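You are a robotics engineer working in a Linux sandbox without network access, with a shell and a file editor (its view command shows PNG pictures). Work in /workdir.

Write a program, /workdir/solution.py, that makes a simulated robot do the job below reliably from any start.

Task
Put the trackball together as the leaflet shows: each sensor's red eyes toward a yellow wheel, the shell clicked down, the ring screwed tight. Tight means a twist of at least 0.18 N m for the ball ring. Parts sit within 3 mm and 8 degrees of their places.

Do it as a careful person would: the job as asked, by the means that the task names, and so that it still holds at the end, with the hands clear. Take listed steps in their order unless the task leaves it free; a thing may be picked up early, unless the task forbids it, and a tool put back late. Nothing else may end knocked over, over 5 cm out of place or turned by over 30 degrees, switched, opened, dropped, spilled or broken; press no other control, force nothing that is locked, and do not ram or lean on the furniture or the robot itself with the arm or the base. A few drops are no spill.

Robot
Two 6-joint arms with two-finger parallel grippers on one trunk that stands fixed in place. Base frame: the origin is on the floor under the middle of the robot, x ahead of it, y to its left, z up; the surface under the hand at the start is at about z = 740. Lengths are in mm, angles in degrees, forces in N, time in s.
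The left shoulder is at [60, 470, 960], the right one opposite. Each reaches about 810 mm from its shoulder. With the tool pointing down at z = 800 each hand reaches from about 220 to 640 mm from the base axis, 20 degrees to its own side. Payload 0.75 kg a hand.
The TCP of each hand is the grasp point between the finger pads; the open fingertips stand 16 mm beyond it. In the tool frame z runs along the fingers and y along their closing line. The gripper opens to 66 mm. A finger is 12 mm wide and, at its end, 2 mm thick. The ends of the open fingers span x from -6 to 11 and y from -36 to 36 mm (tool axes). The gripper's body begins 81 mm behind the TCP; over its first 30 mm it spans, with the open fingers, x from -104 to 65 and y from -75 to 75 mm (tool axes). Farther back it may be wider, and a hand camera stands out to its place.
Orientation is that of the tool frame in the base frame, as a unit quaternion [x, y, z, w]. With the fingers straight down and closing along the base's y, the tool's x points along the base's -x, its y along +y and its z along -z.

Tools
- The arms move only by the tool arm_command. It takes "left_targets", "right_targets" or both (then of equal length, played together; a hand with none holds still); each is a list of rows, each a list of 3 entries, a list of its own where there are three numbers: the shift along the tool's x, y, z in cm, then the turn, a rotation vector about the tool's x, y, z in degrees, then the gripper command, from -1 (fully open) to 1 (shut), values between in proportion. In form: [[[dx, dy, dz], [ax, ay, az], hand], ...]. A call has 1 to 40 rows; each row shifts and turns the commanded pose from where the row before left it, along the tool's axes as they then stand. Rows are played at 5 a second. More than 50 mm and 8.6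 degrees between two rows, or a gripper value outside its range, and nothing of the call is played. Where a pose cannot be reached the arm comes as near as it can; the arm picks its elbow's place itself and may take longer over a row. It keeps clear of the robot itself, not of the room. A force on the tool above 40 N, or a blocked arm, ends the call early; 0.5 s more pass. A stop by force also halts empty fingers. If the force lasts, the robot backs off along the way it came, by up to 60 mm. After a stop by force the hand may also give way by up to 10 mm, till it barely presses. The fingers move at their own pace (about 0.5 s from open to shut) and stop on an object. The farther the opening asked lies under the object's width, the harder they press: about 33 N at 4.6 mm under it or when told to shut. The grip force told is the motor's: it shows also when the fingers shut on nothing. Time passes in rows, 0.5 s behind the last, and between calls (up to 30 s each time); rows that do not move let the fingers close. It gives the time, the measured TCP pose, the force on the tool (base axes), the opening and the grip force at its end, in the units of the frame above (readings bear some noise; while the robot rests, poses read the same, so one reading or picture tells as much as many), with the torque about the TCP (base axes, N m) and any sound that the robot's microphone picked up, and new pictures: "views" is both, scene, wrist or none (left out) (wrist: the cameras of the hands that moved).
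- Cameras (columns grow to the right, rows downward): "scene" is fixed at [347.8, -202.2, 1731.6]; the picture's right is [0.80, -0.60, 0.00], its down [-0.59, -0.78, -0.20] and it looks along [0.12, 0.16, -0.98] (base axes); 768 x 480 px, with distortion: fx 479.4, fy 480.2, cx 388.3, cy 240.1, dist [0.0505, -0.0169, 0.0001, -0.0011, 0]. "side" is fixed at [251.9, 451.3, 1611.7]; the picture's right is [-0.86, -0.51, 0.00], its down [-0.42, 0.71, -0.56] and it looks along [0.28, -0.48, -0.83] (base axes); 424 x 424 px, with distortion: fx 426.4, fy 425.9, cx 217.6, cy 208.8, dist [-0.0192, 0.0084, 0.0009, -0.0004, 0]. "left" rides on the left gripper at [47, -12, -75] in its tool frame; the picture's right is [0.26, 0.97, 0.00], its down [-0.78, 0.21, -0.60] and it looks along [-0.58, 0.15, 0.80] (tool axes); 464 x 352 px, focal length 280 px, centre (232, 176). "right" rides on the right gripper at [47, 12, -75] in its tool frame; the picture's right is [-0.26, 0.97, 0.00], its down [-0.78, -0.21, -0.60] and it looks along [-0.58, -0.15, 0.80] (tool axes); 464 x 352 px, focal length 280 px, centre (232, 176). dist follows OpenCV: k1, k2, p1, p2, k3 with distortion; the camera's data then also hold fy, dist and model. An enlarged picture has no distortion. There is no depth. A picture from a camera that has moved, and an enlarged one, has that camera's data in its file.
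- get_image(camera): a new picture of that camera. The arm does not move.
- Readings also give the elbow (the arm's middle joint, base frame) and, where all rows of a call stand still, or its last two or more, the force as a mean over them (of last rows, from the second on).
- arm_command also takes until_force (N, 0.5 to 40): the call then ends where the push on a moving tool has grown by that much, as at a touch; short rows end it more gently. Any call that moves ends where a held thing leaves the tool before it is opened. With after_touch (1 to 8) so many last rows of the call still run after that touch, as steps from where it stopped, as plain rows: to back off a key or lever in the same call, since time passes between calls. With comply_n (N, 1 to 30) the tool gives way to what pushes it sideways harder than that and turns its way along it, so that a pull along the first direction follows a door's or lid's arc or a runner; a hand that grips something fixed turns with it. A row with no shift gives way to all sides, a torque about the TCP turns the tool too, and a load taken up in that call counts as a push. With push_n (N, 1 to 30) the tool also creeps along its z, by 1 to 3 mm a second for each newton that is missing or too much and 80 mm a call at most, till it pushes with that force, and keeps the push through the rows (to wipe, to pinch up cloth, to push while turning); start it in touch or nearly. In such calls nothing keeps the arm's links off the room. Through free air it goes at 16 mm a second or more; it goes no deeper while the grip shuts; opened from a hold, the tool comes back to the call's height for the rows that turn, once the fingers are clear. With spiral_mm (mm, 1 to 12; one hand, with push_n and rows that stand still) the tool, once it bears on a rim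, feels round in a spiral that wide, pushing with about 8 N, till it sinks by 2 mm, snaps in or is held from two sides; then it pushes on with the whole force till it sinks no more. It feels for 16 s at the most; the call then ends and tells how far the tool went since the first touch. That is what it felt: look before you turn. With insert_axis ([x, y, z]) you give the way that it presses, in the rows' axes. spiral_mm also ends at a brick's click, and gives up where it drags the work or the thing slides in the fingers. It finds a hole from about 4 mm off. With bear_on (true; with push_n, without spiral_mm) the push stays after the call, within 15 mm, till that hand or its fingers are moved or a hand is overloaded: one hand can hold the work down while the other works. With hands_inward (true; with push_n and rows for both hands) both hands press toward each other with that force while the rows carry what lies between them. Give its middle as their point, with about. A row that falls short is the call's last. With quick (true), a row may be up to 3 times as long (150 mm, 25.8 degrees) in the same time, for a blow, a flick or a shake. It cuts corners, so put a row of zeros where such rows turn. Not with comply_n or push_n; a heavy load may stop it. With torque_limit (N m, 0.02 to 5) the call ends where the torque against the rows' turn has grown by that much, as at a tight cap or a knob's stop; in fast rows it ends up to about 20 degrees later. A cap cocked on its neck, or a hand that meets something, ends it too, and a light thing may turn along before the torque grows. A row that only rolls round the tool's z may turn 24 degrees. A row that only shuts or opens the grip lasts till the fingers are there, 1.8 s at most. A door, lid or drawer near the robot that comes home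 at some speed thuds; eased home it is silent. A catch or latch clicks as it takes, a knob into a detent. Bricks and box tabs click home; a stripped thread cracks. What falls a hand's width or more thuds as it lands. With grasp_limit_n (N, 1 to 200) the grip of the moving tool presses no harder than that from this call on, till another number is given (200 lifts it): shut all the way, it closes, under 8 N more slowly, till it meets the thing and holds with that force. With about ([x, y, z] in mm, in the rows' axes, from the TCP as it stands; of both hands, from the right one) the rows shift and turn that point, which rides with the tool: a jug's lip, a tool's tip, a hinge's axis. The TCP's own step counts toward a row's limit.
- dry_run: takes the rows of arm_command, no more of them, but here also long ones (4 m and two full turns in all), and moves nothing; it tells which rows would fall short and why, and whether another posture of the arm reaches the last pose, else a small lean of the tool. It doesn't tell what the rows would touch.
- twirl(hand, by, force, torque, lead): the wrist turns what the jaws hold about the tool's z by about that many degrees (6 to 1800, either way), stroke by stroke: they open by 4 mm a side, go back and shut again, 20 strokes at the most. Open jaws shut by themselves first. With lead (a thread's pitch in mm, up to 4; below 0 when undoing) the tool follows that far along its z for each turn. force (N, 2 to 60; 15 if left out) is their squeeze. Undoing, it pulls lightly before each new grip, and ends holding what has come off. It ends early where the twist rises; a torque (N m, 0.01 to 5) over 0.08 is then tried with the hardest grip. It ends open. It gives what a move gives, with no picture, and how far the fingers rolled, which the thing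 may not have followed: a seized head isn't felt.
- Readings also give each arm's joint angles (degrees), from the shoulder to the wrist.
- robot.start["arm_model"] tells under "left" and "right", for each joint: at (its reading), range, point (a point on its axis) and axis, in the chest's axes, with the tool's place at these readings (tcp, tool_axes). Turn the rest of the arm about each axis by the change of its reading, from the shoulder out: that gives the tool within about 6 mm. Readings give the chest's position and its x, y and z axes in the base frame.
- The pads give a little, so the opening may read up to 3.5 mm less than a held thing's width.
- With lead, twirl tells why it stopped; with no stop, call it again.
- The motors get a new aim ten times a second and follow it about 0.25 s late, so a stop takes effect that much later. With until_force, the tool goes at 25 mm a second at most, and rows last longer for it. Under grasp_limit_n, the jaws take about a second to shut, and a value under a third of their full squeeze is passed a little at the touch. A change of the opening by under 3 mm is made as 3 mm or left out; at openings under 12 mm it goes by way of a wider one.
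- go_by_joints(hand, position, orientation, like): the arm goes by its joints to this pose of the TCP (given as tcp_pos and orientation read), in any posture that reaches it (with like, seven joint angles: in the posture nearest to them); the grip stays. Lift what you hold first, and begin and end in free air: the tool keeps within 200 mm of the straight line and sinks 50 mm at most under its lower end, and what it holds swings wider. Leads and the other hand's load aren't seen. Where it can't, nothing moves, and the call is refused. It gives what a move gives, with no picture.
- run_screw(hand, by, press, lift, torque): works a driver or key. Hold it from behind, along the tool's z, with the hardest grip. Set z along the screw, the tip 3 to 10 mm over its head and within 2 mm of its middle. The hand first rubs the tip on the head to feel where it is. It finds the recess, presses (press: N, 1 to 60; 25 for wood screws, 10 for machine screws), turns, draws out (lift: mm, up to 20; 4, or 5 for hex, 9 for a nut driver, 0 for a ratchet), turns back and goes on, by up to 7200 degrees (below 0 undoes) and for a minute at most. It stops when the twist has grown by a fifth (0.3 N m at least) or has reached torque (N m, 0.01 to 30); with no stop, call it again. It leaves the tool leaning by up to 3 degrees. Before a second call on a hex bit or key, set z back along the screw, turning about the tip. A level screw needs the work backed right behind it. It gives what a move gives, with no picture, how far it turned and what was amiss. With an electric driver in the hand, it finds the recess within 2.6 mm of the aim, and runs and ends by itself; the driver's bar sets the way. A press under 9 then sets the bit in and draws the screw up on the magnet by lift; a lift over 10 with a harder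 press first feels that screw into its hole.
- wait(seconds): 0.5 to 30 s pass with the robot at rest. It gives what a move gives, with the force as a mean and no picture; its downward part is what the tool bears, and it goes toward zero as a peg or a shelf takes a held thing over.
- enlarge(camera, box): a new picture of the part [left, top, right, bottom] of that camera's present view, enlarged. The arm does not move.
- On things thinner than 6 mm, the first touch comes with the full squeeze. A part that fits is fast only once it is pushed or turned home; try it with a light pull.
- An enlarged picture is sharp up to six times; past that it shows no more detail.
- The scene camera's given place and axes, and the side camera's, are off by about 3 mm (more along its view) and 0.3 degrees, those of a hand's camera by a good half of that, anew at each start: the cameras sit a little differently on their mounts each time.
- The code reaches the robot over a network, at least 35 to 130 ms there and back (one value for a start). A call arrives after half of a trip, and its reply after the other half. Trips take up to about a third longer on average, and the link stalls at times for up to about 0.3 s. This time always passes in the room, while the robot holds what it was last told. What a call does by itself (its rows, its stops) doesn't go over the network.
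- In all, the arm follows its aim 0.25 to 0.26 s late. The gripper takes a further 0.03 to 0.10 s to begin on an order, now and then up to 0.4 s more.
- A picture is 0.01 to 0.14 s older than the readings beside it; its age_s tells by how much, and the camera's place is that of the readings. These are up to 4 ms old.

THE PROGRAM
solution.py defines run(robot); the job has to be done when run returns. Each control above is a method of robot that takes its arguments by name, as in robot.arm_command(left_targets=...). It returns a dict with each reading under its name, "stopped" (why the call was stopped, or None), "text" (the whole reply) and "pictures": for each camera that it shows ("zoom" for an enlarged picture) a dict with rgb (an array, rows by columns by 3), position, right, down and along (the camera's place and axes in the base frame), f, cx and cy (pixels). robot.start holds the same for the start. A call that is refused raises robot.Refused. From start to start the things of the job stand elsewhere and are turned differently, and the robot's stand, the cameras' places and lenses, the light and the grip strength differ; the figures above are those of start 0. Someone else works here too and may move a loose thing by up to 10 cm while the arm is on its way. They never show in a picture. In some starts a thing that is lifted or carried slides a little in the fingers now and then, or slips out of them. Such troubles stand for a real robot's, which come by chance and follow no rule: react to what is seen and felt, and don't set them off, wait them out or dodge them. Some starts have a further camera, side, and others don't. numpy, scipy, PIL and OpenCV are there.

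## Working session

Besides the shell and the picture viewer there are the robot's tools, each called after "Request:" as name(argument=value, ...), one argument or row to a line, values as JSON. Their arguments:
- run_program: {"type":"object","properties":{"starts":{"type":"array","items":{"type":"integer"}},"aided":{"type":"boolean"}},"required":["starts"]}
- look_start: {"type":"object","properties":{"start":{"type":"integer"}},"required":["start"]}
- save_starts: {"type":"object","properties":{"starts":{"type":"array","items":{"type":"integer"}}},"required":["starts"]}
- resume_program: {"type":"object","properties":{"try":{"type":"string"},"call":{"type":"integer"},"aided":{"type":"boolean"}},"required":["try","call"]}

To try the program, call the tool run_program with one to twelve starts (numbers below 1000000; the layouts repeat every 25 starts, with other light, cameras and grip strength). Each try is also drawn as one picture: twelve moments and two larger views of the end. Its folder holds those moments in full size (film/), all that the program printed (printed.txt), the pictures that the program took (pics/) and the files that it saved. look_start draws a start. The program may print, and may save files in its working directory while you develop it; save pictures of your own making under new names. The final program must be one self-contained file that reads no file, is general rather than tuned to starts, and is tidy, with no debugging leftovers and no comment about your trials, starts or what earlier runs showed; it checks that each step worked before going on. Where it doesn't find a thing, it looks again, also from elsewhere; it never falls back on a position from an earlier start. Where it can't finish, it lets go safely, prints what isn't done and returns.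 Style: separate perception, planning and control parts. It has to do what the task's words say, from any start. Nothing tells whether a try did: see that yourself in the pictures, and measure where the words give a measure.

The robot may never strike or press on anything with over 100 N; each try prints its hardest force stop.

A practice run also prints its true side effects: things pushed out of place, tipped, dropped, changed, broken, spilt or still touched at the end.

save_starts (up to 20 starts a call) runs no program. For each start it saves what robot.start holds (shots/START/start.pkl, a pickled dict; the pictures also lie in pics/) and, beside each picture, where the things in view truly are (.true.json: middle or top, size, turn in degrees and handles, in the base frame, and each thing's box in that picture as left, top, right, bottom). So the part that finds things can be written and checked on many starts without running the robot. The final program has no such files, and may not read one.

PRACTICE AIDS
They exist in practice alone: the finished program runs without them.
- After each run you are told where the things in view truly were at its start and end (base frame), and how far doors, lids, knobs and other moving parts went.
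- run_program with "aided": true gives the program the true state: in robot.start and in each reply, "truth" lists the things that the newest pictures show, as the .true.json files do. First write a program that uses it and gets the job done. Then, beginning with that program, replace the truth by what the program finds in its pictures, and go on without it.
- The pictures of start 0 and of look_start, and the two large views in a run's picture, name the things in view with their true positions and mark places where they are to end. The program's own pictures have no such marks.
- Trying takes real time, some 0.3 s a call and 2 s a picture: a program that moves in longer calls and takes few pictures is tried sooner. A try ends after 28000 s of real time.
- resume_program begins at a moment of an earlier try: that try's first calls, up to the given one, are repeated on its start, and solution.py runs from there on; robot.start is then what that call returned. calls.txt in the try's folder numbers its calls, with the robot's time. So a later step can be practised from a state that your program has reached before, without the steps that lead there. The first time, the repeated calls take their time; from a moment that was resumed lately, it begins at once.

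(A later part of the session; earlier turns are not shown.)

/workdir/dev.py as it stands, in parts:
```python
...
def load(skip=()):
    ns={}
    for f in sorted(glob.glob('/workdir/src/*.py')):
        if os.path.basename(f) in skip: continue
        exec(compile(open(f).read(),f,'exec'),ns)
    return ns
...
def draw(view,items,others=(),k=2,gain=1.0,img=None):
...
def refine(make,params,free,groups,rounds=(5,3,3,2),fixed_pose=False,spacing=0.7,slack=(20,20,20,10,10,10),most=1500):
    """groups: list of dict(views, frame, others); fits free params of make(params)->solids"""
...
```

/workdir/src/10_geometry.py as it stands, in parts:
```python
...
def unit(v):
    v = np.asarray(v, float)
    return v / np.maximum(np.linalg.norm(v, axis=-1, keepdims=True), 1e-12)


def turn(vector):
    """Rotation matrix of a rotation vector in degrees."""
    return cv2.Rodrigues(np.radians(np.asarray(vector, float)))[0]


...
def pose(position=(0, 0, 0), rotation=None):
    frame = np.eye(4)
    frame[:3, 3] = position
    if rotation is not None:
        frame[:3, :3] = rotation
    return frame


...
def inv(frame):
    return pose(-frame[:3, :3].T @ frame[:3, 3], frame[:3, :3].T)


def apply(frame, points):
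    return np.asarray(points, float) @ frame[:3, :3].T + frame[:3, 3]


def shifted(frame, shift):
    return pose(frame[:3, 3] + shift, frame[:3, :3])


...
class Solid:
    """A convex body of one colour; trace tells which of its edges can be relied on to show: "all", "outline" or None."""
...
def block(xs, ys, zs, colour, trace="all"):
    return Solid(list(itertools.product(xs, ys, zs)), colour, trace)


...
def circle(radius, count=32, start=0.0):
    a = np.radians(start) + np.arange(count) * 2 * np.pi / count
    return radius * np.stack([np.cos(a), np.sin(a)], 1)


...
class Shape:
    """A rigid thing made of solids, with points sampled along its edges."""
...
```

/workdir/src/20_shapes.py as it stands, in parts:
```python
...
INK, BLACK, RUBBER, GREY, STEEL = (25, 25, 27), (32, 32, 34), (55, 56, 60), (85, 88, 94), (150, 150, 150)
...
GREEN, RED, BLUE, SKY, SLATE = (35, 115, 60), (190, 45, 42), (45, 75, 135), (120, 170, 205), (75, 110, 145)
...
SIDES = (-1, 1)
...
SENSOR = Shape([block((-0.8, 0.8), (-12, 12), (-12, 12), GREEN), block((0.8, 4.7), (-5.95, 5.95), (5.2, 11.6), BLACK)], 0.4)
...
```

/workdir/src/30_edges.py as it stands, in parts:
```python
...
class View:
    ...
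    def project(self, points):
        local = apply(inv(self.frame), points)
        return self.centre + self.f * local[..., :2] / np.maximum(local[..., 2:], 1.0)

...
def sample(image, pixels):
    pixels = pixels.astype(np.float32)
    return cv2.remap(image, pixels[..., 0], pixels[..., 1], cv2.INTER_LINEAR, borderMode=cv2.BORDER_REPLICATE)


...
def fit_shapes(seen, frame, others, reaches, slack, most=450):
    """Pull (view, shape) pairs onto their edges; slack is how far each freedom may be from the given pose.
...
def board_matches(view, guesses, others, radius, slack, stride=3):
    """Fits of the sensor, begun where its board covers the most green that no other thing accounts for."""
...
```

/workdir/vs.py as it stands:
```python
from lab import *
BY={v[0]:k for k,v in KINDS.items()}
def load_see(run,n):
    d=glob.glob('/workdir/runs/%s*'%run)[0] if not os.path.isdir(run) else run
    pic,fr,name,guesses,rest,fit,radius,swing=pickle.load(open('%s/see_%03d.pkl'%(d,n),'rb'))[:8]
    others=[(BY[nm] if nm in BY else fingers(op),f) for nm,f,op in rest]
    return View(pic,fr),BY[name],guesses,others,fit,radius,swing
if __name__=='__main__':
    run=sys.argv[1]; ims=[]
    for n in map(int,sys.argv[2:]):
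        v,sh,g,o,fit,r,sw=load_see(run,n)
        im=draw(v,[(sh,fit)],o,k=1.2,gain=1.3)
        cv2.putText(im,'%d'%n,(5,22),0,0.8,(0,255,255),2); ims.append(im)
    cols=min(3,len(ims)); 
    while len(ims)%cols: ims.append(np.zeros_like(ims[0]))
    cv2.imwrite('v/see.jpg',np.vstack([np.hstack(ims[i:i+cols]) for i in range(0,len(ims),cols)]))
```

View /workdir/v/see.jpg

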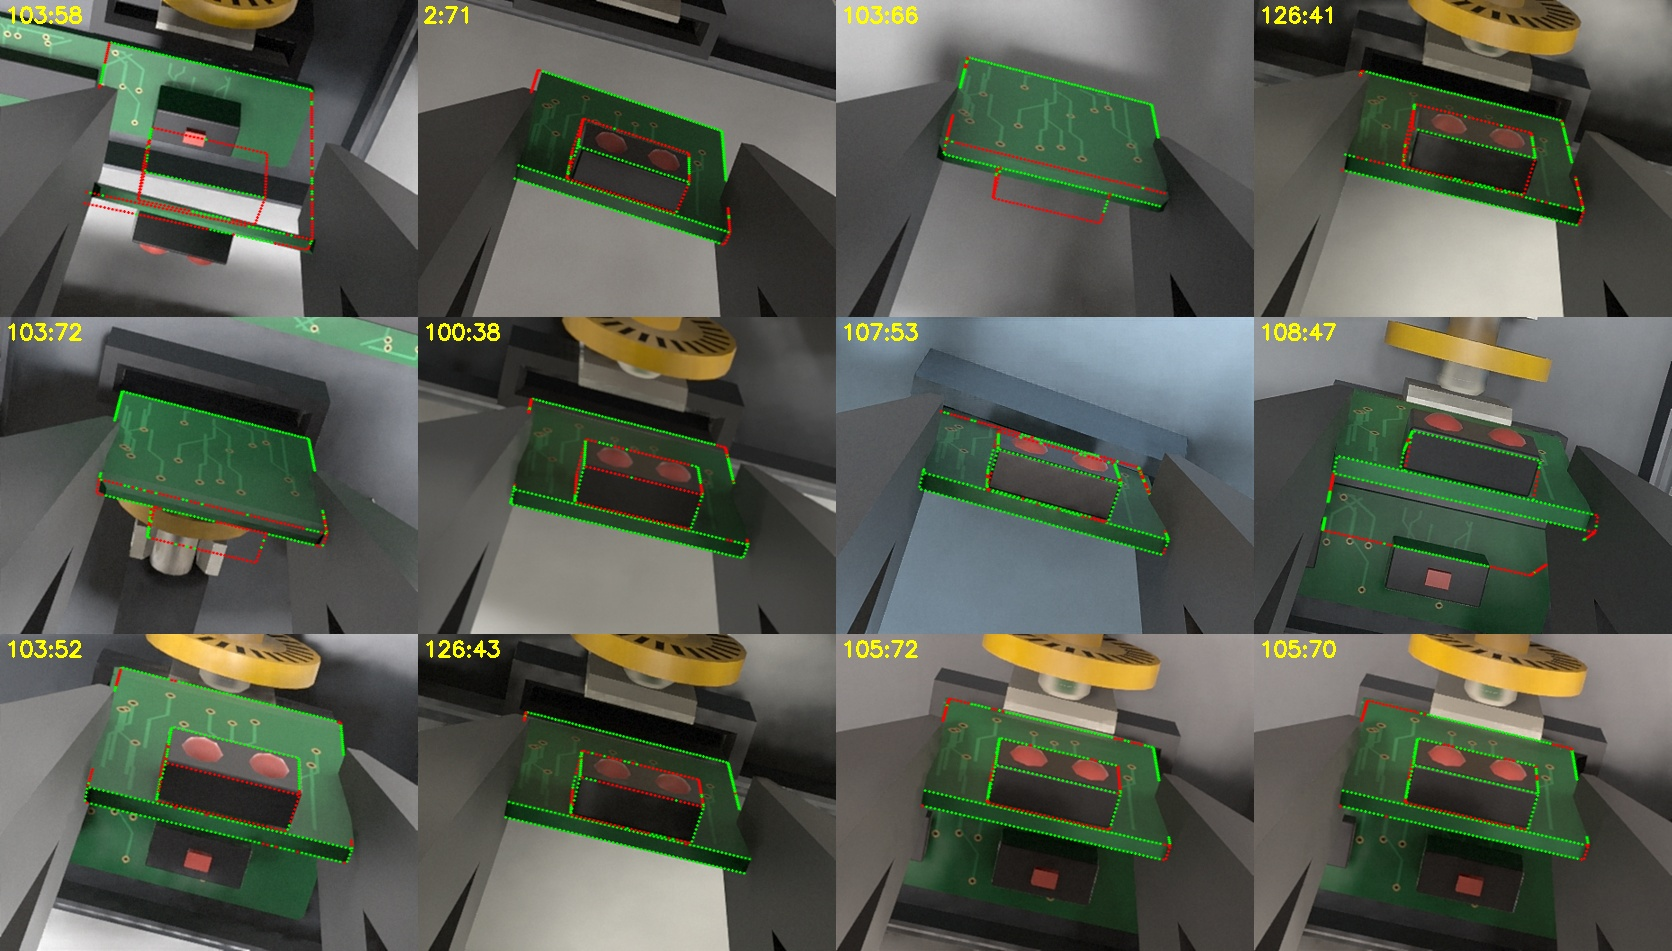

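```bash
cd /workdir; export OMP_NUM_THREADS=1 OPENBLAS_NUM_THREADS=1; cat > ts2.py <<'E'
from vs import *
ALL=pickle.load(open('sensor_looks.pkl','rb'))
def loc(view,guesses,others,radius,tilt,mode):
    slack=(0.6*radius,)*3+(tilt,tilt,3+0.4*radius)
    fits=board_matches(view,guesses,others,radius,slack)
    if mode>=1:
        b=max(fits,key=lambda f:f.score); ray=unit(b.frame[:3,3]-view.frame[:3,3])
        fits+=[fit_shapes([(view,SENSOR)],shifted(b.frame,ray*d),others,(3,3,3),(2,2,2,2,2,2)) for d in (-3,-1.5,0,1.5,3)]
    return max(fits,key=lambda f:f.score)
L=[a for a in ALL if a[2]=='r5' and a[1]<75]
D={a:load_see(*a[:2]) for a in L}
for mode in (0,1):
    prev=None; diffs=[]; ys=[]; sc=[]
    for a in L:
        v,sh,g,o,fit,radius,_=D[a]
        if (a[0][-3:],a[1]) in (('103',58),('103',66),('103',69),('103',72),('108',47)): continue
        G=[g[0]@pose(Z*8)@pose(rotation=turn(Y*l))@pose(-Z*8) for l in range(-30,31,2)]
        f=loc(v,G,o,radius,3,mode); H=inv(o[0][1])@f.frame; p=apply(H,(0,0,-12)); ys.append(apply(H,(0,0,6))[1]); sc.append(f.score)
        if prev and prev[0][0]==a[0] and a[1]-prev[0][1] in (2,3,4): diffs.append(p-prev[1]); 
        if mode and prev and prev[0][0]==a[0] and a[1]-prev[0][1] in (2,3,4) and abs(diffs[-1][0])>.6: print(a[0][-3:],prev[0][1],a[1],diffs[-1],round(f.score,2),round(prev[2],2))
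        prev=(a,p,f.score)
    diffs=np.array(diffs); print(mode,len(diffs),'median abs',np.median(np.abs(diffs),0),'rms',np.sqrt((diffs**2).mean(0)),'y',np.mean(ys).round(2),np.std(ys).round(2),'score',np.mean(sc).round(3))
E
python ts2.py
```

```text
0 44 median abs [0.21 0.09 0.25] rms [0.72 0.31 1.09] y 0.14 0.15 score 0.793
rt2 40 43 [ 2.4  -1.24 -2.37] 0.92 0.84
rt2 49 52 [ 1.35 -0.8  -2.86] 0.81 0.89
rt2 71 74 [-0.78  0.48  1.27] 0.79 0.74
107 53 56 [ 1.61 -0.08  0.47] 0.78 0.7
107 62 65 [-1.08  0.65  2.88] 0.86 0.84
111 71 74 [-2.4   1.41  2.29] 0.91 0.85
118 63 66 [ 1.51  0.07 -0.6 ] 0.81 0.81
119 47 50 [ 2.13  0.04 -3.01] 0.84 0.8
1 44 median abs [0.25 0.1  0.5 ] rms [0.78 0.36 1.36] y 0.22 0.2 score 0.813
```

```bash
cd /workdir; export OMP_NUM_THREADS=1 OPENBLAS_NUM_THREADS=1; cat > cp.py <<'E'
from vs import *
R=pickle.load(open('ts.pkl','rb'))
ys,zs=np.meshgrid(np.arange(-13,13,.08),np.arange(13,-13,-.08))
acc={-1:[],1:[]}
for x in R:
    if x[2]<0.78: continue
    v,sh,g,o,fit,radius,_=load_see(*x[0][:2]); F=x[6]; e=apply(inv(F),v.frame[:3,3]); s=int(np.sign(e[0]))
    im=sample(v.rgb,v.project(apply(F,np.stack([0*ys+.8*s,ys,zs],-1))))
    acc[s].append((abs(unit(e)[0]),x[0][0][-3:],im))
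rows=[]
for s in (-1,1):
    A=sorted(acc[s],key=lambda a:-a[0]); seen=set(); B=[]
    for a in A:
        if a[1] not in seen: seen.add(a[1]); B.append(a)
    rows.append(np.hstack([np.clip(b[2][...,::-1]*1.5,0,255).astype(np.uint8) for b in B[:5]])); print([b[1] for b in B[:5]])
cv2.imwrite('v/see.jpg',np.vstack(rows))
E
python cp.py
```

```text
['119', 'rt2', '105', '111', '101']
['rt2', '110', '105', '122', '109']
```

View /workdir/v/see.jpg

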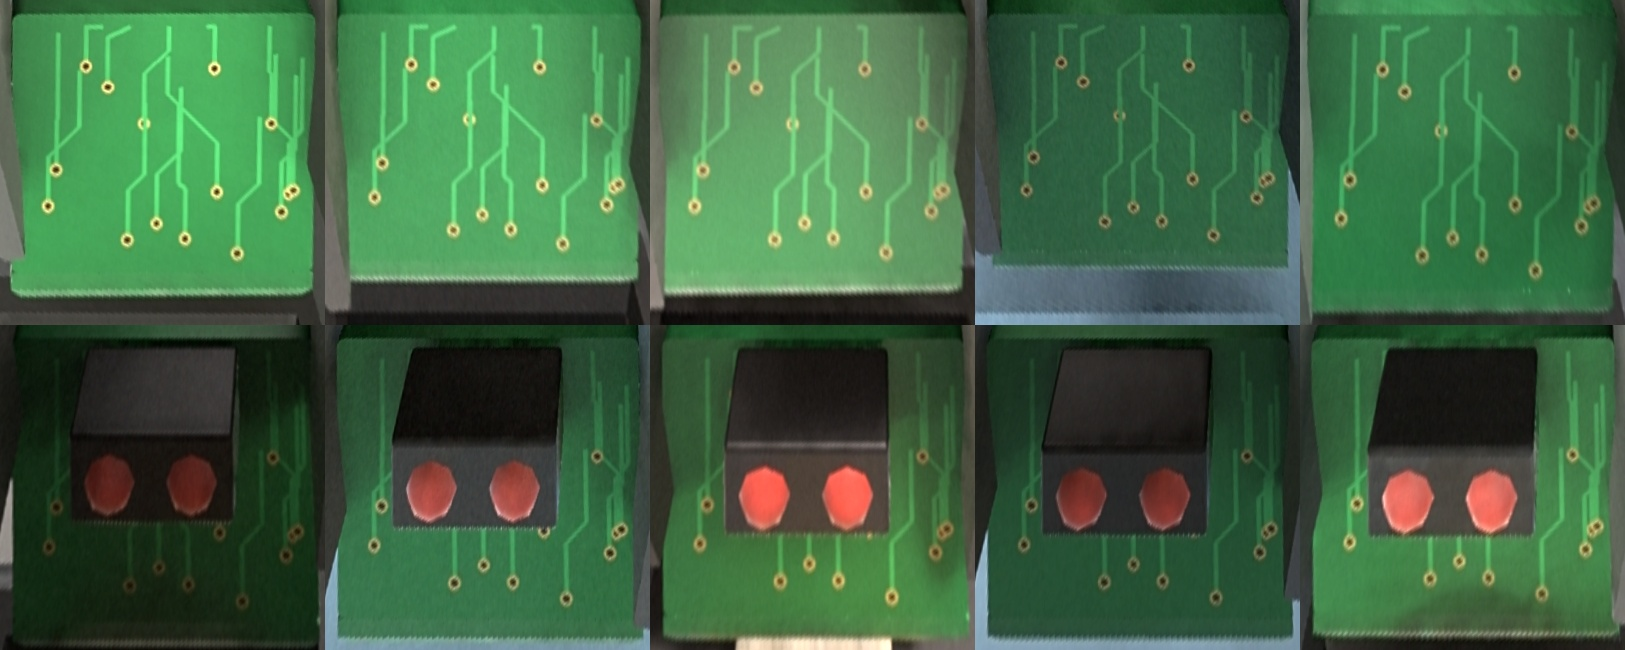

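```bash
cd /workdir; export OMP_NUM_THREADS=1 OPENBLAS_NUM_THREADS=1; cat > cs.py <<'E'
from vs import *
PADS=[(-6.4,7.4),(-4.6,5.6),(4.1,7.2),(-1.7,2.5),(8.8,2.5),(-9.0,-1.4),(-9.7,-4.4),(4.2,-3.3),(-0.8,-6.0),(-3.2,-7.4),(1.6,-7.4),(5.8,-8.6),(9.5,-5.1)]
TAN=(200,170,110)
def cone(x,h,c,r,col): return Solid([(x,*p) for p in circle(r,8,22.5)+c]+[(x+h,*c)],col)
def make(P):
    S=[block((-P['t'],P['t']),(-12,12),(-12,12),GREEN),block((P['t'],P['x']),(-P['y'],P['y']),(P['z0'],P['z1']),BLACK)]
    S+=[cone(P['x'],P['eh'],(s*P['ey'],P['ez']),P['er'],RED) for s in SIDES]
    return S+[cone(s*P['t'],s*.02,(P['y%d'%k],P['z_%d'%k]),P['r'],TAN) for k in range(13) for s in SIDES]
P=dict(t=.8,x=4.7,y=5.95,z0=5.2,z1=11.6,eh=.4,ey=3.02,ez=7.9,er=1.7,r=.55)
for k,(y,z) in enumerate(PADS): P['y%d'%k]=y; P['z_%d'%k]=z
if __name__=='__main__':
    R=pickle.load(open('ts.pkl','rb')); S=Shape(make(P),.4); G=[]; S0=SENSOR
    for x in R:
        if x[2]<0.7: continue
        v,sh,g,o,fit,radius,_=load_see(*x[0][:2]); best=None
        for l in range(-8,9,2):
          for d in (-2,0,2):
            F=x[6]@pose(Z*12)@pose(rotation=turn(Y*l))@pose(-Z*12); F=shifted(F,d*unit(F[:3,3]-v.frame[:3,3]))
            f=fit_shapes([(v,S)],F,o,(4,3),(3,3,3,3,3,3),900)
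            if best is None or f.score>best.score: best=f
        G.append(dict(views=[v],frame=best.frame,others=o,s=best.score,x=x))
        if len(G)>=36: break
    print(np.round(sorted(g['s'] for g in G),2))
    G=[g for g in G if g['s']>.68]
    Q=refine(make,P,[k for k in P],G,rounds=(4,3,3),spacing=.4)
    pickle.dump(Q,open('cs.pkl','wb')); S=Shape(make(Q),.4)
    ims=[draw(g['views'][0],[(S,g['frame'])],g['others'],k=1.2,gain=1.5) for g in G[::len(G)//6][:6]]
    cv2.imwrite('v/see.jpg',np.vstack([np.hstack(ims[:3]),np.hstack(ims[3:])]))
E
python - <<'E'
import pickle,random
R=pickle.load(open('/workdir/ts.pkl','rb')); random.seed(0); random.shuffle(R); pickle.dump(R,open('/workdir/ts.pkl','wb'))
E
time python cs.py
```

```text
[0.57 0.58 0.59 0.6  0.6  0.62 0.62 0.63 0.65 0.65 0.67 0.68 0.69 0.69 0.69 0.72 0.73 0.75 0.76 0.77 0.79 0.79 0.79 0.8  0.81 0.81 0.82 0.82 0.82 0.82 0.82 0.83 0.83 0.83 0.86 0.89]
reach 4 inl 0.865
reach 3 inl 0.856
reach 3 inl 0.854
t=0.82(0.00), x=4.62(0.01), y=5.94(0.01), z0=5.04(0.03), z1=11.34(0.01), eh=0.40(0.98), ey=3.02(0.01), ez=7.67(0.03), er=2.10(0.01), r=0.59(0.00), y0=-6.18(0.02), z_0=7.51(0.03), y1=-4.44(0.02), z_1=5.74(0.03), y2=4.10(0.02), z_2=7.27(0.03), y3=-1.57(0.02), z_3=2.60(0.03), y4=8.66(0.02), z_4=2.55(0.03), y5=-8.68(0.02), z_5=-1.40(0.03), y6=-9.30(0.02), z_6=-4.51(0.03), y7=4.28(0.02), z_7=-3.32(0.03), y8=-0.57(0.02), z_8=-6.05(0.03), y9=-2.95(0.02), z_9=-7.46(0.04), y10=1.73(0.02), z_10=-7.40(0.04), y11=5.94(0.02), z_11=-8.70(0.04), y12=9.50(0.02), z_12=-5.15(0.03)
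real	0m19.276s
user	0m19.177s
sys	0m0.080s
```

View /workdir/v/see.jpg

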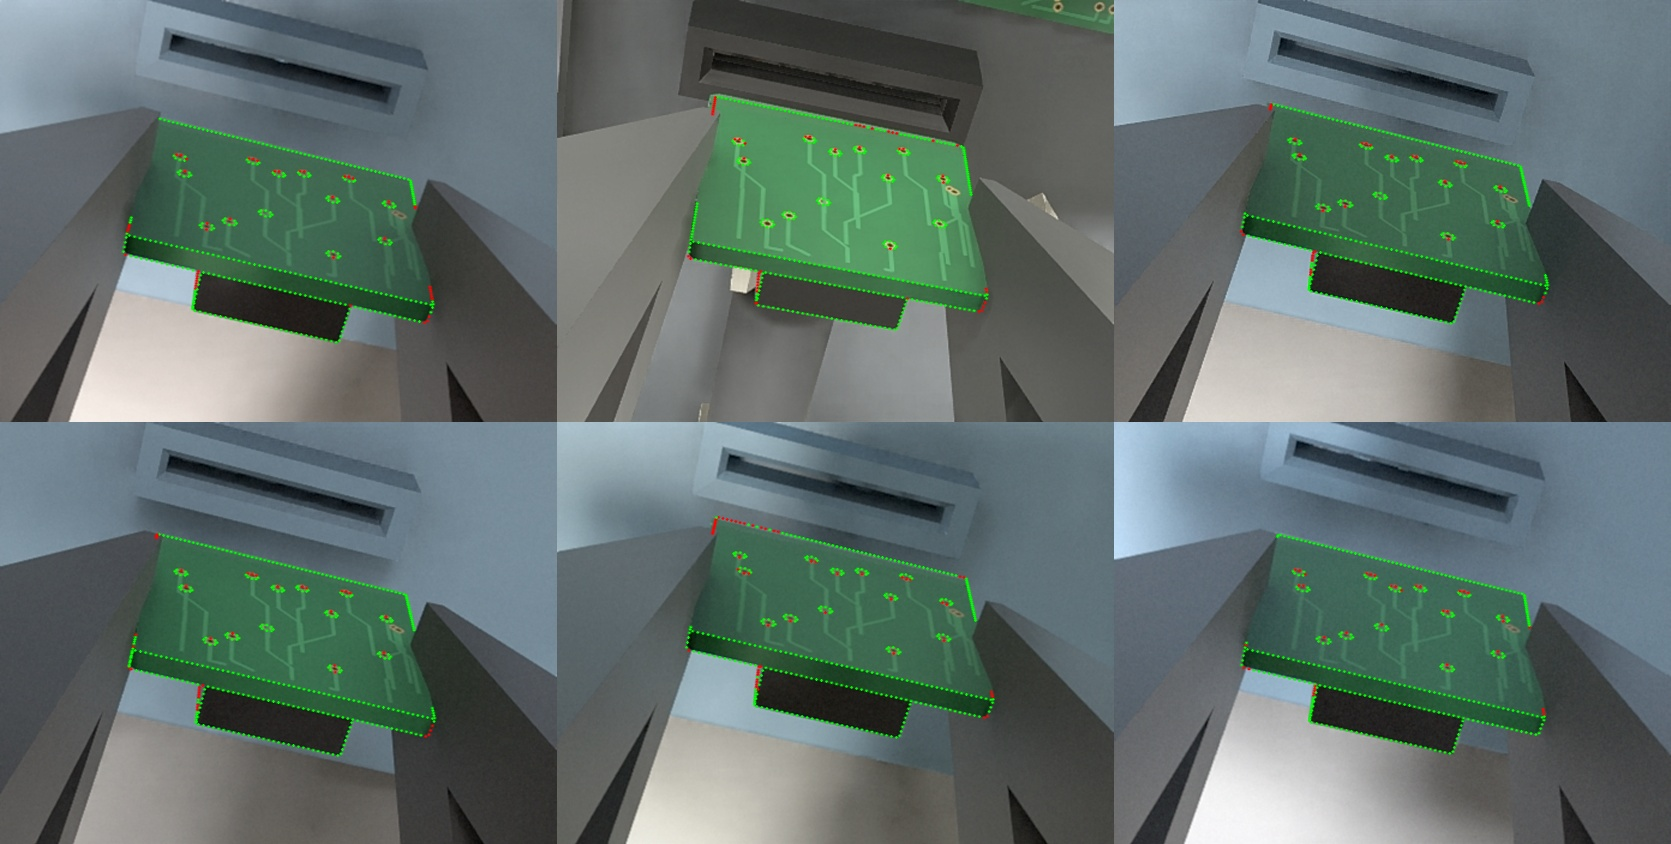

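```bash
cd /workdir; ls; wc -l src/*; cat build.py ed.py
```

```text
__pycache__
an1.py
an2.py
an3.py
an4.py
an5.py
an6.py
an_sink.py
baseP.pkl
big.py
build.py
cache_sv.py
ckpt_a.pkl
ckpt_b.pkl
ckpt_c.pkl
ckpt_d.pkl
ckpt_e.pkl
cp.py
cs.pkl
cs.py
dev.py
devlib.py
ed.py
exp10.py
exp11.py
exp2.py
exp3.py
exp4.py
exp5.py
exp6.py
exp7.py
exp8.py
exp9.py
exp_ctl.py
exp_ik.py
exp_sink.py
fb3.py
fb4.py
fitbase.py
fitbase2.py
fitfinger.py
fitfinger0.py
fitparts.py
fitparts2.py
found.pkl
fr.py
fr2.py
fr3.py
fs.py
kin0.py
lab.py
mk.py
mont.py
ortho.py
pics
rb.py
rl.py
rs.py
runs
sensor_looks.pkl
shots
showlog.py
solution.py
solution_041.py
src
src_ctx4
src_ctx5
src_ctx6
src_ctx7
st.py
st2.py
start0
sv.py
t1.py
td.py
tl.py
tm.py
tp.py
tp2.py
truths.py
ts.pkl
ts.py
ts2.py
v
vm.py
vs.py
    9 src/00_head.py
    6 src/05_const.py
  163 src/10_geometry.py
   12 src/12_dev.py
  140 src/20_shapes.py
  259 src/30_edges.py
   78 src/34_survey.py
  109 src/35_detect.py
   87 src/36_handcam.py
   70 src/38_bench.py
   87 src/40_chain.py
   32 src/45_room.py
  160 src/50_grips.py
   77 src/52_lanes.py
  299 src/60_arm.py
  422 src/70_job.py
 2010 total
import glob,sys,re
final='--final' in sys.argv
parts=[]
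for f in sorted(glob.glob('/workdir/src/*.py')):
    lines=open(f).read().splitlines()
    if final: lines=[l for l in lines if not l.rstrip().endswith('#dev')]
    t='\n'.join(lines).strip('\n')
    if t: parts.append(t)
s='\n\n\n'.join(parts)+'\n'
open('/workdir/solution.py','w').write(s)
compile(s,'solution.py','exec'); print(len(s.splitlines()),'lines', 'final' if final else 'dev')
def sub(f,a,b,n=1):
    p='/workdir/src/'+f; s=open(p).read(); assert s.count(a)>=1,(f,a)
    if n==1: assert s.count(a)==1,(f,a,s.count(a))
    open(p,'w').write(s.replace(a,b))
def block(f,start,end,new):
    p='/workdir/src/'+f; s=open(p).read(); assert s.count(start)==1,(f,start,s.count(start)); i=s.index(start); j=s.index(end,i+1) if end else len(s)
    open(p,'w').write(s[:i]+new+s[j:])
```

```bash
cd /workdir; cat src/00_head.py src/05_const.py src/10_geometry.py src/12_dev.py src/20_shapes.py
```

```text
"""Assemble the trackball: rollers, sensors, shell, ball and ring, in the leaflet's order."""
import collections
import itertools

import cv2
import numpy as np
from scipy import ndimage
from scipy.spatial import ConvexHull
from scipy.spatial.transform import Rotation
DARK_LEVEL = 12.0
EDGE_LEVEL = 0.02
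STRICT, WIDE, KEEP, FAINT = 0.03, 4.0, 4, 0.15
SCATTER = np.r_[np.zeros((1, 6)), np.random.default_rng(0).normal(size=(127, 6))]
WIDTHS = (5, 4, 3, 2.5, 2, 1.5, 1.5)
REACHES = (18, 11, 6, 3)
# ----------------------------------------------------------------------------- geometry

X, Y, Z = np.eye(3)
DOWN = np.diag([-1.0, 1.0, -1.0])


def unit(v):
    v = np.asarray(v, float)
    return v / np.maximum(np.linalg.norm(v, axis=-1, keepdims=True), 1e-12)


def turn(vector):
    """Rotation matrix of a rotation vector in degrees."""
    return cv2.Rodrigues(np.radians(np.asarray(vector, float)))[0]


def turn_of(rotation):
    """Rotation vector, in degrees, of a rotation matrix."""
    return Rotation.from_matrix(rotation).as_rotvec(degrees=True)


def turn_between(a, b):
    """The shortest rotation that takes direction a to direction b."""
    axis = np.cross(unit(a), unit(b))
    return turn(unit(axis) * np.degrees(np.arctan2(np.linalg.norm(axis), unit(a) @ unit(b))))


def pose(position=(0, 0, 0), rotation=None):
    frame = np.eye(4)
    frame[:3, 3] = position
    if rotation is not None:
        frame[:3, :3] = rotation
    return frame


def flat(x, y, z, yaw):
    return pose((x, y, z), turn(Z * yaw))


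def inv(frame):
    return pose(-frame[:3, :3].T @ frame[:3, 3], frame[:3, :3].T)


def apply(frame, points):
    return np.asarray(points, float) @ frame[:3, :3].T + frame[:3, 3]


def shifted(frame, shift):
    return pose(frame[:3, 3] + shift, frame[:3, :3])


def blend(a, b, share):
    rotation = a[:3, :3] @ turn(turn_of(a[:3, :3].T @ b[:3, :3]) * share)
    return pose(a[:3, 3] + (b[:3, 3] - a[:3, 3]) * share, rotation)


def gap(a, b):
    """Distance and angle between two poses."""
    return np.linalg.norm(a[:3, 3] - b[:3, 3]), np.linalg.norm(turn_of(a[:3, :3].T @ b[:3, :3]))


def heading(vector):
    return np.degrees(np.arctan2(vector[1], vector[0]))


def angle(a, b):
    return np.degrees(np.arccos(np.clip(unit(a) @ unit(b), -1, 1)))


def wrap(degrees):
    return (degrees + 180) % 360 - 180


def spots(xs, ys):
    return np.array(list(itertools.product(xs, ys)), float)


def grid(xs, ys, z, spacing):
    xs, ys = (np.linspace(a, b, int(abs(b - a) / spacing) + 2) for a, b in (xs, ys))
    return np.insert(spots(xs, ys), 2, z, axis=1)


class Solid:
    """A convex body of one colour; trace tells which of its edges can be relied on to show: "all", "outline" or None."""

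    def __init__(self, corners, colour, trace="all"):
        self.corners = np.asarray(corners, float)
        self.colour = np.asarray(colour, float)
        self.trace = trace
        hull = ConvexHull(self.corners)
        self.planes = hull.equations[np.unique(np.round(hull.equations, 4) + 0.0, axis=0, return_index=True)[1]]
        ends, sides = [], []
        for i, (triangle, others) in enumerate(zip(hull.simplices, hull.neighbors)):
            for k, j in enumerate(others):
                if j > i and hull.equations[i, :3] @ hull.equations[j, :3] < 0.99999:
                    ends.append(self.corners[np.delete(triangle, k)])
                    sides.append(hull.equations[[i, j], :3])
        self.ends, self.sides = np.array(ends), np.array(sides)

    def moved(self, frame):
        return Solid(apply(frame, self.corners), self.colour, self.trace)


def block(xs, ys, zs, colour, trace="all"):
    return Solid(list(itertools.product(xs, ys, zs)), colour, trace)


def prism(axis, span, outline, colour, trace="all"):
    """An outline, given in the other two coordinates, drawn out along an axis."""
    return Solid([np.insert(np.array(p, float), axis, s) for p in outline for s in span], colour, trace)


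def circle(radius, count=32, start=0.0):
    a = np.radians(start) + np.arange(count) * 2 * np.pi / count
    return radius * np.stack([np.cos(a), np.sin(a)], 1)


def tube(inner, outer, zs, colour, count=32, trace="all"):
    a, b = circle(inner, count), circle(outer, count)
    return [prism(2, zs, [a[k - 1], a[k], b[k - 1], b[k]], colour, trace) for k in range(count)]


class Shape:
    """A rigid thing made of solids, with points sampled along its edges."""

    def __init__(self, solids, spacing=1.0):
        self.solids = solids
        self.colours = np.array([s.colour for s in solids])
        self.corners = np.concatenate([s.corners for s in solids])
        self.middles = np.array([(s.corners.max(0) + s.corners.min(0)) / 2 for s in solids])
        self.radii = np.array([np.linalg.norm(s.corners - m, axis=1).max() for s, m in zip(solids, self.middles)])
        points, tangents, sides, smooth = [], [], [], []
        for solid in solids:
            for (a, b), side in zip(solid.ends, solid.sides) if solid.trace else ():
                count = max(1, int(np.linalg.norm(b - a) / spacing))
                points.append(a + np.outer((np.arange(count) + 0.5) / count, b - a))
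                tangents.append(np.tile(unit(b - a), (count, 1)))
                sides.append(np.tile(side, (count, 1, 1)))
                smooth.append(np.full(count, solid.trace == "outline" or side[0] @ side[1] > 0.9))
        if points:
            self.points, self.tangents, self.sides, self.smooth = map(np.concatenate, (points, tangents, sides, smooth))

    def cast(self, eye, rays):
        """Distance, solid (or -1) and face normal that each unit ray from the eye meets first."""
        depth, which, normal = np.full(len(rays), np.inf), np.full(len(rays), -1), np.zeros((len(rays), 3))
        offsets = self.middles - eye
        miss = (offsets ** 2).sum(1) - (rays @ offsets.T) ** 2
        for k, solid in enumerate(self.solids):
            near = np.flatnonzero(miss[:, k] <= self.radii[k] ** 2)
            if not len(near):
                continue
            slope = rays[near] @ solid.planes[:, :3].T
            slope[np.abs(slope) < 1e-9] = 1e-9
            along = -(solid.planes[:, :3] @ eye + solid.planes[:, 3]) / slope
            entries = np.where(slope < 0, along, -np.inf)
            face, enter = entries.argmax(1), entries.max(1)
            hit = (enter > 0) & (enter < np.where(slope > 0, along, np.inf).min(1)) & (enter < depth[near])
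            depth[near[hit]], which[near[hit]], normal[near[hit]] = enter[hit], k, solid.planes[face[hit], :3]
        return depth, which, normal

    def clearance(self, points):
        """A lower bound of each point's distance from the shape; negative inside."""
        return np.min([(points @ s.planes[:, :3].T + s.planes[:, 3]).max(1) for s in self.solids], 0)
import pickle  #dev
CLOCK, NOTES = [0.0], [0]  #dev
np.set_printoptions(suppress=True, precision=2, linewidth=200)  #dev
def log(*words): print('%4d' % CLOCK[0], *words)  #dev
def fmt(F): return '[%.1f %.1f %.1f | %.1f %.1f yaw %.1f]' % (*F[:3, 3], *np.degrees(np.arcsin(F[2, :2])), heading(F[:3, 0]))  #dev
def rel(A, B): D = inv(A) @ B; return '(%.2f %.2f %.2f | %.1f %.1f %.1f)' % (*D[:3, 3], *turn_of(D[:3, :3]))  #dev
def name_of(shape): return KINDS[shape][0] if shape in KINDS else 'fingers'  #dev
def note(view, shape, guesses, others, fit, radius, swing, text):  #dev
    NOTES[0] += 1  #dev
    log('  see#%d' % NOTES[0], name_of(shape), 'r%d' % radius, text, 'n%d' % fit.count, rel(guesses[0], fit.frame))  #dev
    rest = [(name_of(s), f, abs(s.corners[:, 1]).min() * 2 + 0.1) for s, f in others]  #dev
    pickle.dump((view.picture, view.frame, name_of(shape), guesses, rest, fit.frame, radius, swing), open('see_%03d.pkl' % NOTES[0], 'wb'))  #dev
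# ----------------------------------------------------------------------------- the shapes of the things

INK, BLACK, RUBBER, GREY, STEEL = (25, 25, 27), (32, 32, 34), (55, 56, 60), (85, 88, 94), (150, 150, 150)
WHITE, CREAM, BUTTON, YELLOW = (222, 220, 210), (225, 215, 185), (130, 130, 132), (220, 165, 40)
GREEN, RED, BLUE, SKY, SLATE = (35, 115, 60), (190, 45, 42), (45, 75, 135), (120, 170, 205), (75, 110, 145)

TABLE = 740.0
TIP = pose((2.3, 0.0, 18.0))
SIDES = (-1, 1)


def finger(side, opening):
    inner = opening / 2
    wedge = [(x, side * (inner + y), z) for x, z in ((4.83, 0.0), (-4.83, -0.6)) for y in (-0.05, 1.85)]
    wedge += [(x, side * (inner + y), -80) for x, y in ((21.0, 7.6), (-34.3, 8.2), (20.6, 37.5), (-34.3, 37.5))]
    knuckle = prism(1, (side * (inner + 7), side * (inner + 28)), circle(11.5, 12) + (13.75, -66.6), INK, None)
    return [Solid(wedge, INK), knuckle]


def fingers(opening):
    return Shape(finger(-1, opening) + finger(1, opening))


def cradles(spans, end, floor, axis, colour):
    """Two forks and two end walls for an axle along x."""
    seat, top, solids = axis - 3.1, axis + 3.5, []
    for span in spans:
        solids.append(block(span, (-6.35, 6.35), (floor, seat), colour))
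        for s in SIDES:
            prong = [(s * 3.26, seat), (s * 6.35, seat), (s * 6.35, top), (s * 4.53, top), (s * 3.26, top - 2)]
            solids.append(prism(0, span, prong, colour))
    for s in SIDES:
        wall = [(s * end, floor), (s * (end + 2.1), floor), (s * (end + 2.1), top), (s * (end + 1.16), top), (s * end, top - 2.1)]
        solids.append(prism(1, (-6.35, 6.35), wall, colour))
    return solids


def encoder_cradles(floor, axis, colour):
    return cradles([(-16.1, -10.95), (20.95, 26.55)], 26.5, floor, axis, colour)


def idler_cradles(floor, axis, colour):
    return cradles([(-18.05, -12.45), (12.45, 18.05)], 18.0, floor, axis, colour)


def slot(inner, outer, zs, bevel, colour):
    """A pocket for a board that stands across x; inner and outer are half sizes."""
    solids = []
    for s, axis in itertools.product(SIDES, (0, 1)):
        a, b, reach = s * inner[axis], s * outer[axis], outer[1 - axis]
        outline = [(a, zs[0]), (b, zs[0]), (b, zs[1]), (a + s * bevel, zs[1]), (a, zs[1] - bevel)]
        solids.append(prism(1 - axis, (-reach, reach), outline, colour))
    return solids


def placed(solids, frame):
    return [solid.moved(frame) for solid in solids]


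# Places in the base's frame: its origin is on the table, the circuit board with the switches lies toward -y.
NECK = 12.5
ENCODER_SEATS = [flat(-13.1, 34.55, 20, 0), flat(21.93, -0.48, 20, 90)]
IDLER_SEAT = flat(-15.6, -2.98, 20, -45)
SENSOR_SEATS = [seat @ pose((-32.62, 0, 0)) for seat in ENCODER_SEATS]
SHELL_SEAT = pose((0, 0, 8))
BALL_SEAT = pose((0, NECK, 31))
RING_SEAT = pose((0, NECK, 38))
RING_TRAVEL = 3.0


def base_solids():
    plate = [(*corner, z) for inset, z in ((2.6, 0), (0, 2.6), (0, 6.75), (1.2, 7.95)) for corner in spots(SIDES, SIDES) * (55 - inset, 67.4 - inset)]
    solids = [Solid(plate, GREY, "outline")]
    for s in SIDES:
        solids.append(prism(1, (-63.1, 63.1), [(s * 49.55, 7.95), (s * 51.85, 7.95), (s * 49.55, 13.75)], GREY))
        solids.append(prism(0, (-50.8, 50.8), [(s * 62.08, 7.95), (s * 64.15, 7.95), (s * 62.08, 13.75)], GREY))
        solids.append(block((s * 18.5, s * 31.45), (-53.35, -47.5), (9.6, 15.85), BLACK))
        solids.append(block((s * 23.4, s * 26.55), (-51.5, -49.35), (15.85, 17.2), RED))
    solids += [block((-42, 42), (-58.4, -42.45), (7.95, 9.6), GREEN), block((-9, 9), (-53.6, -47.25), (9.6, 12.6), BLACK)]
    for seat in ENCODER_SEATS:
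        solids += placed(encoder_cradles(-12.05, 0, WHITE), seat)
    for seat in SENSOR_SEATS:
        solids += placed(slot((0.85, 12.15), (3.82, 15.12), (-12.05, -4.07), 1.11, BLACK), seat)
    return solids + placed(idler_cradles(-12.05, 0, WHITE), IDLER_SEAT)


def shell_solids():
    solids = placed(tube(19.7, 22.8, (24.4, 32.2), CREAM) + tube(21, 31, (25, 27.1), CREAM, 12, None), pose((0, NECK, 0)))
    for s in SIDES:
        solids.append(block((s * 5.35, s * 45), (-60.35, -39), (27.1, 30.05), BUTTON))
        solids += [block((s * 21, s * 55), (-67.5, 67.5), (25, 27.1), CREAM), block((-21, 21), (NECK + s * 21, s * 67.5), (25, 27.1), CREAM)]
        solids += [block((s * 52.5, s * 55), (-67.5, 67.5), (0, 25), CREAM), block((-52.5, 52.5), (s * 65, s * 67.5), (0, 25), CREAM)]
    return solids


def holder_solids(half_width):
    return [block((-half_width, half_width), (-85, 85), (0, 10), SKY), block((-half_width, half_width), (81, 85), (10, 28), SKY)]


SENSOR_STANDS = [pose((50.5, 31.8, 22)), pose((50.5, -42.5, 22))]


def roller_holder_solids():
    solids = holder_solids(85) + placed(idler_cradles(10, 23, SLATE), pose((-38.6, -54.6, 0)))
    for y in (44.7, -2.4):
        solids += placed(encoder_cradles(10, 23, SLATE), pose((-38.6, y, 0)))
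    for stand in SENSOR_STANDS:
        solids += placed(slot((0.85, 12.15), (4.1, 15.6), (-12, -4.9), 0.95, SLATE), stand)
    return solids


def rod(span, radius, bevel, colour):
    rings = [(span[0], radius - bevel), (span[0] + bevel, radius), (span[1] - bevel, radius), (span[1], radius - bevel)]
    return Solid([(x, *point) for x, size in rings for point in circle(size, 32)], colour, "outline")


BASE = Shape(base_solids(), 0.7)
ENCODER = Shape([rod((-26, 26), 3.04, 0.8, STEEL), rod((-9.4, 19), 6, 0.75, RUBBER), prism(0, (-22.52, -19.86), circle(10.02, 40), YELLOW)], 0.4)
IDLER = Shape([rod((-17.5, 17.5), 3, 0.8, STEEL), rod((-11.1, 11.1), 6.07, 0.8, STEEL)], 0.4)
SENSOR = Shape([block((-0.8, 0.8), (-12, 12), (-12, 12), GREEN), block((0.8, 4.7), (-5.95, 5.95), (5.2, 11.6), BLACK)], 0.4)
SHELL = Shape(shell_solids(), 0.8)
BALL = Shape([Solid([(*p, 19.05 * np.sin(a)) for a in np.radians(np.arange(-84, 85, 12)) for p in circle(19.05 * np.cos(a), 30)], RED)], 1.0)
RING = Shape(tube(17.33, 26, (6, 10), BLUE, 48) + tube(23, 26.6, (0, 8.3), BLUE, 24, None), 0.5)
ROLLER_HOLDER = Shape(roller_holder_solids(), 1.0)
SHELL_HOLDER = Shape(holder_solids(110) + placed(tube(10.5, 14.5, (10, 16), SKY, 16), pose((72, 35, 0))), 1.5)
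LEAFLET = Shape([prism(0, (-210, 210), [(0, 0), (0, 4), (186, 265), (193, 265), (193, 0)], WHITE)], 4.0)
DECK = Shape([block((-200, 170), (-650, 650), (0, 815), INK, None)])


class Thing:
    def __init__(self, shape, frame):
        self.shape, self.frame = shape, frame

    @property
    def body(self):
        return self.shape, self.frame

    @property
    def place(self):
        return self.frame[:3, 3]
```

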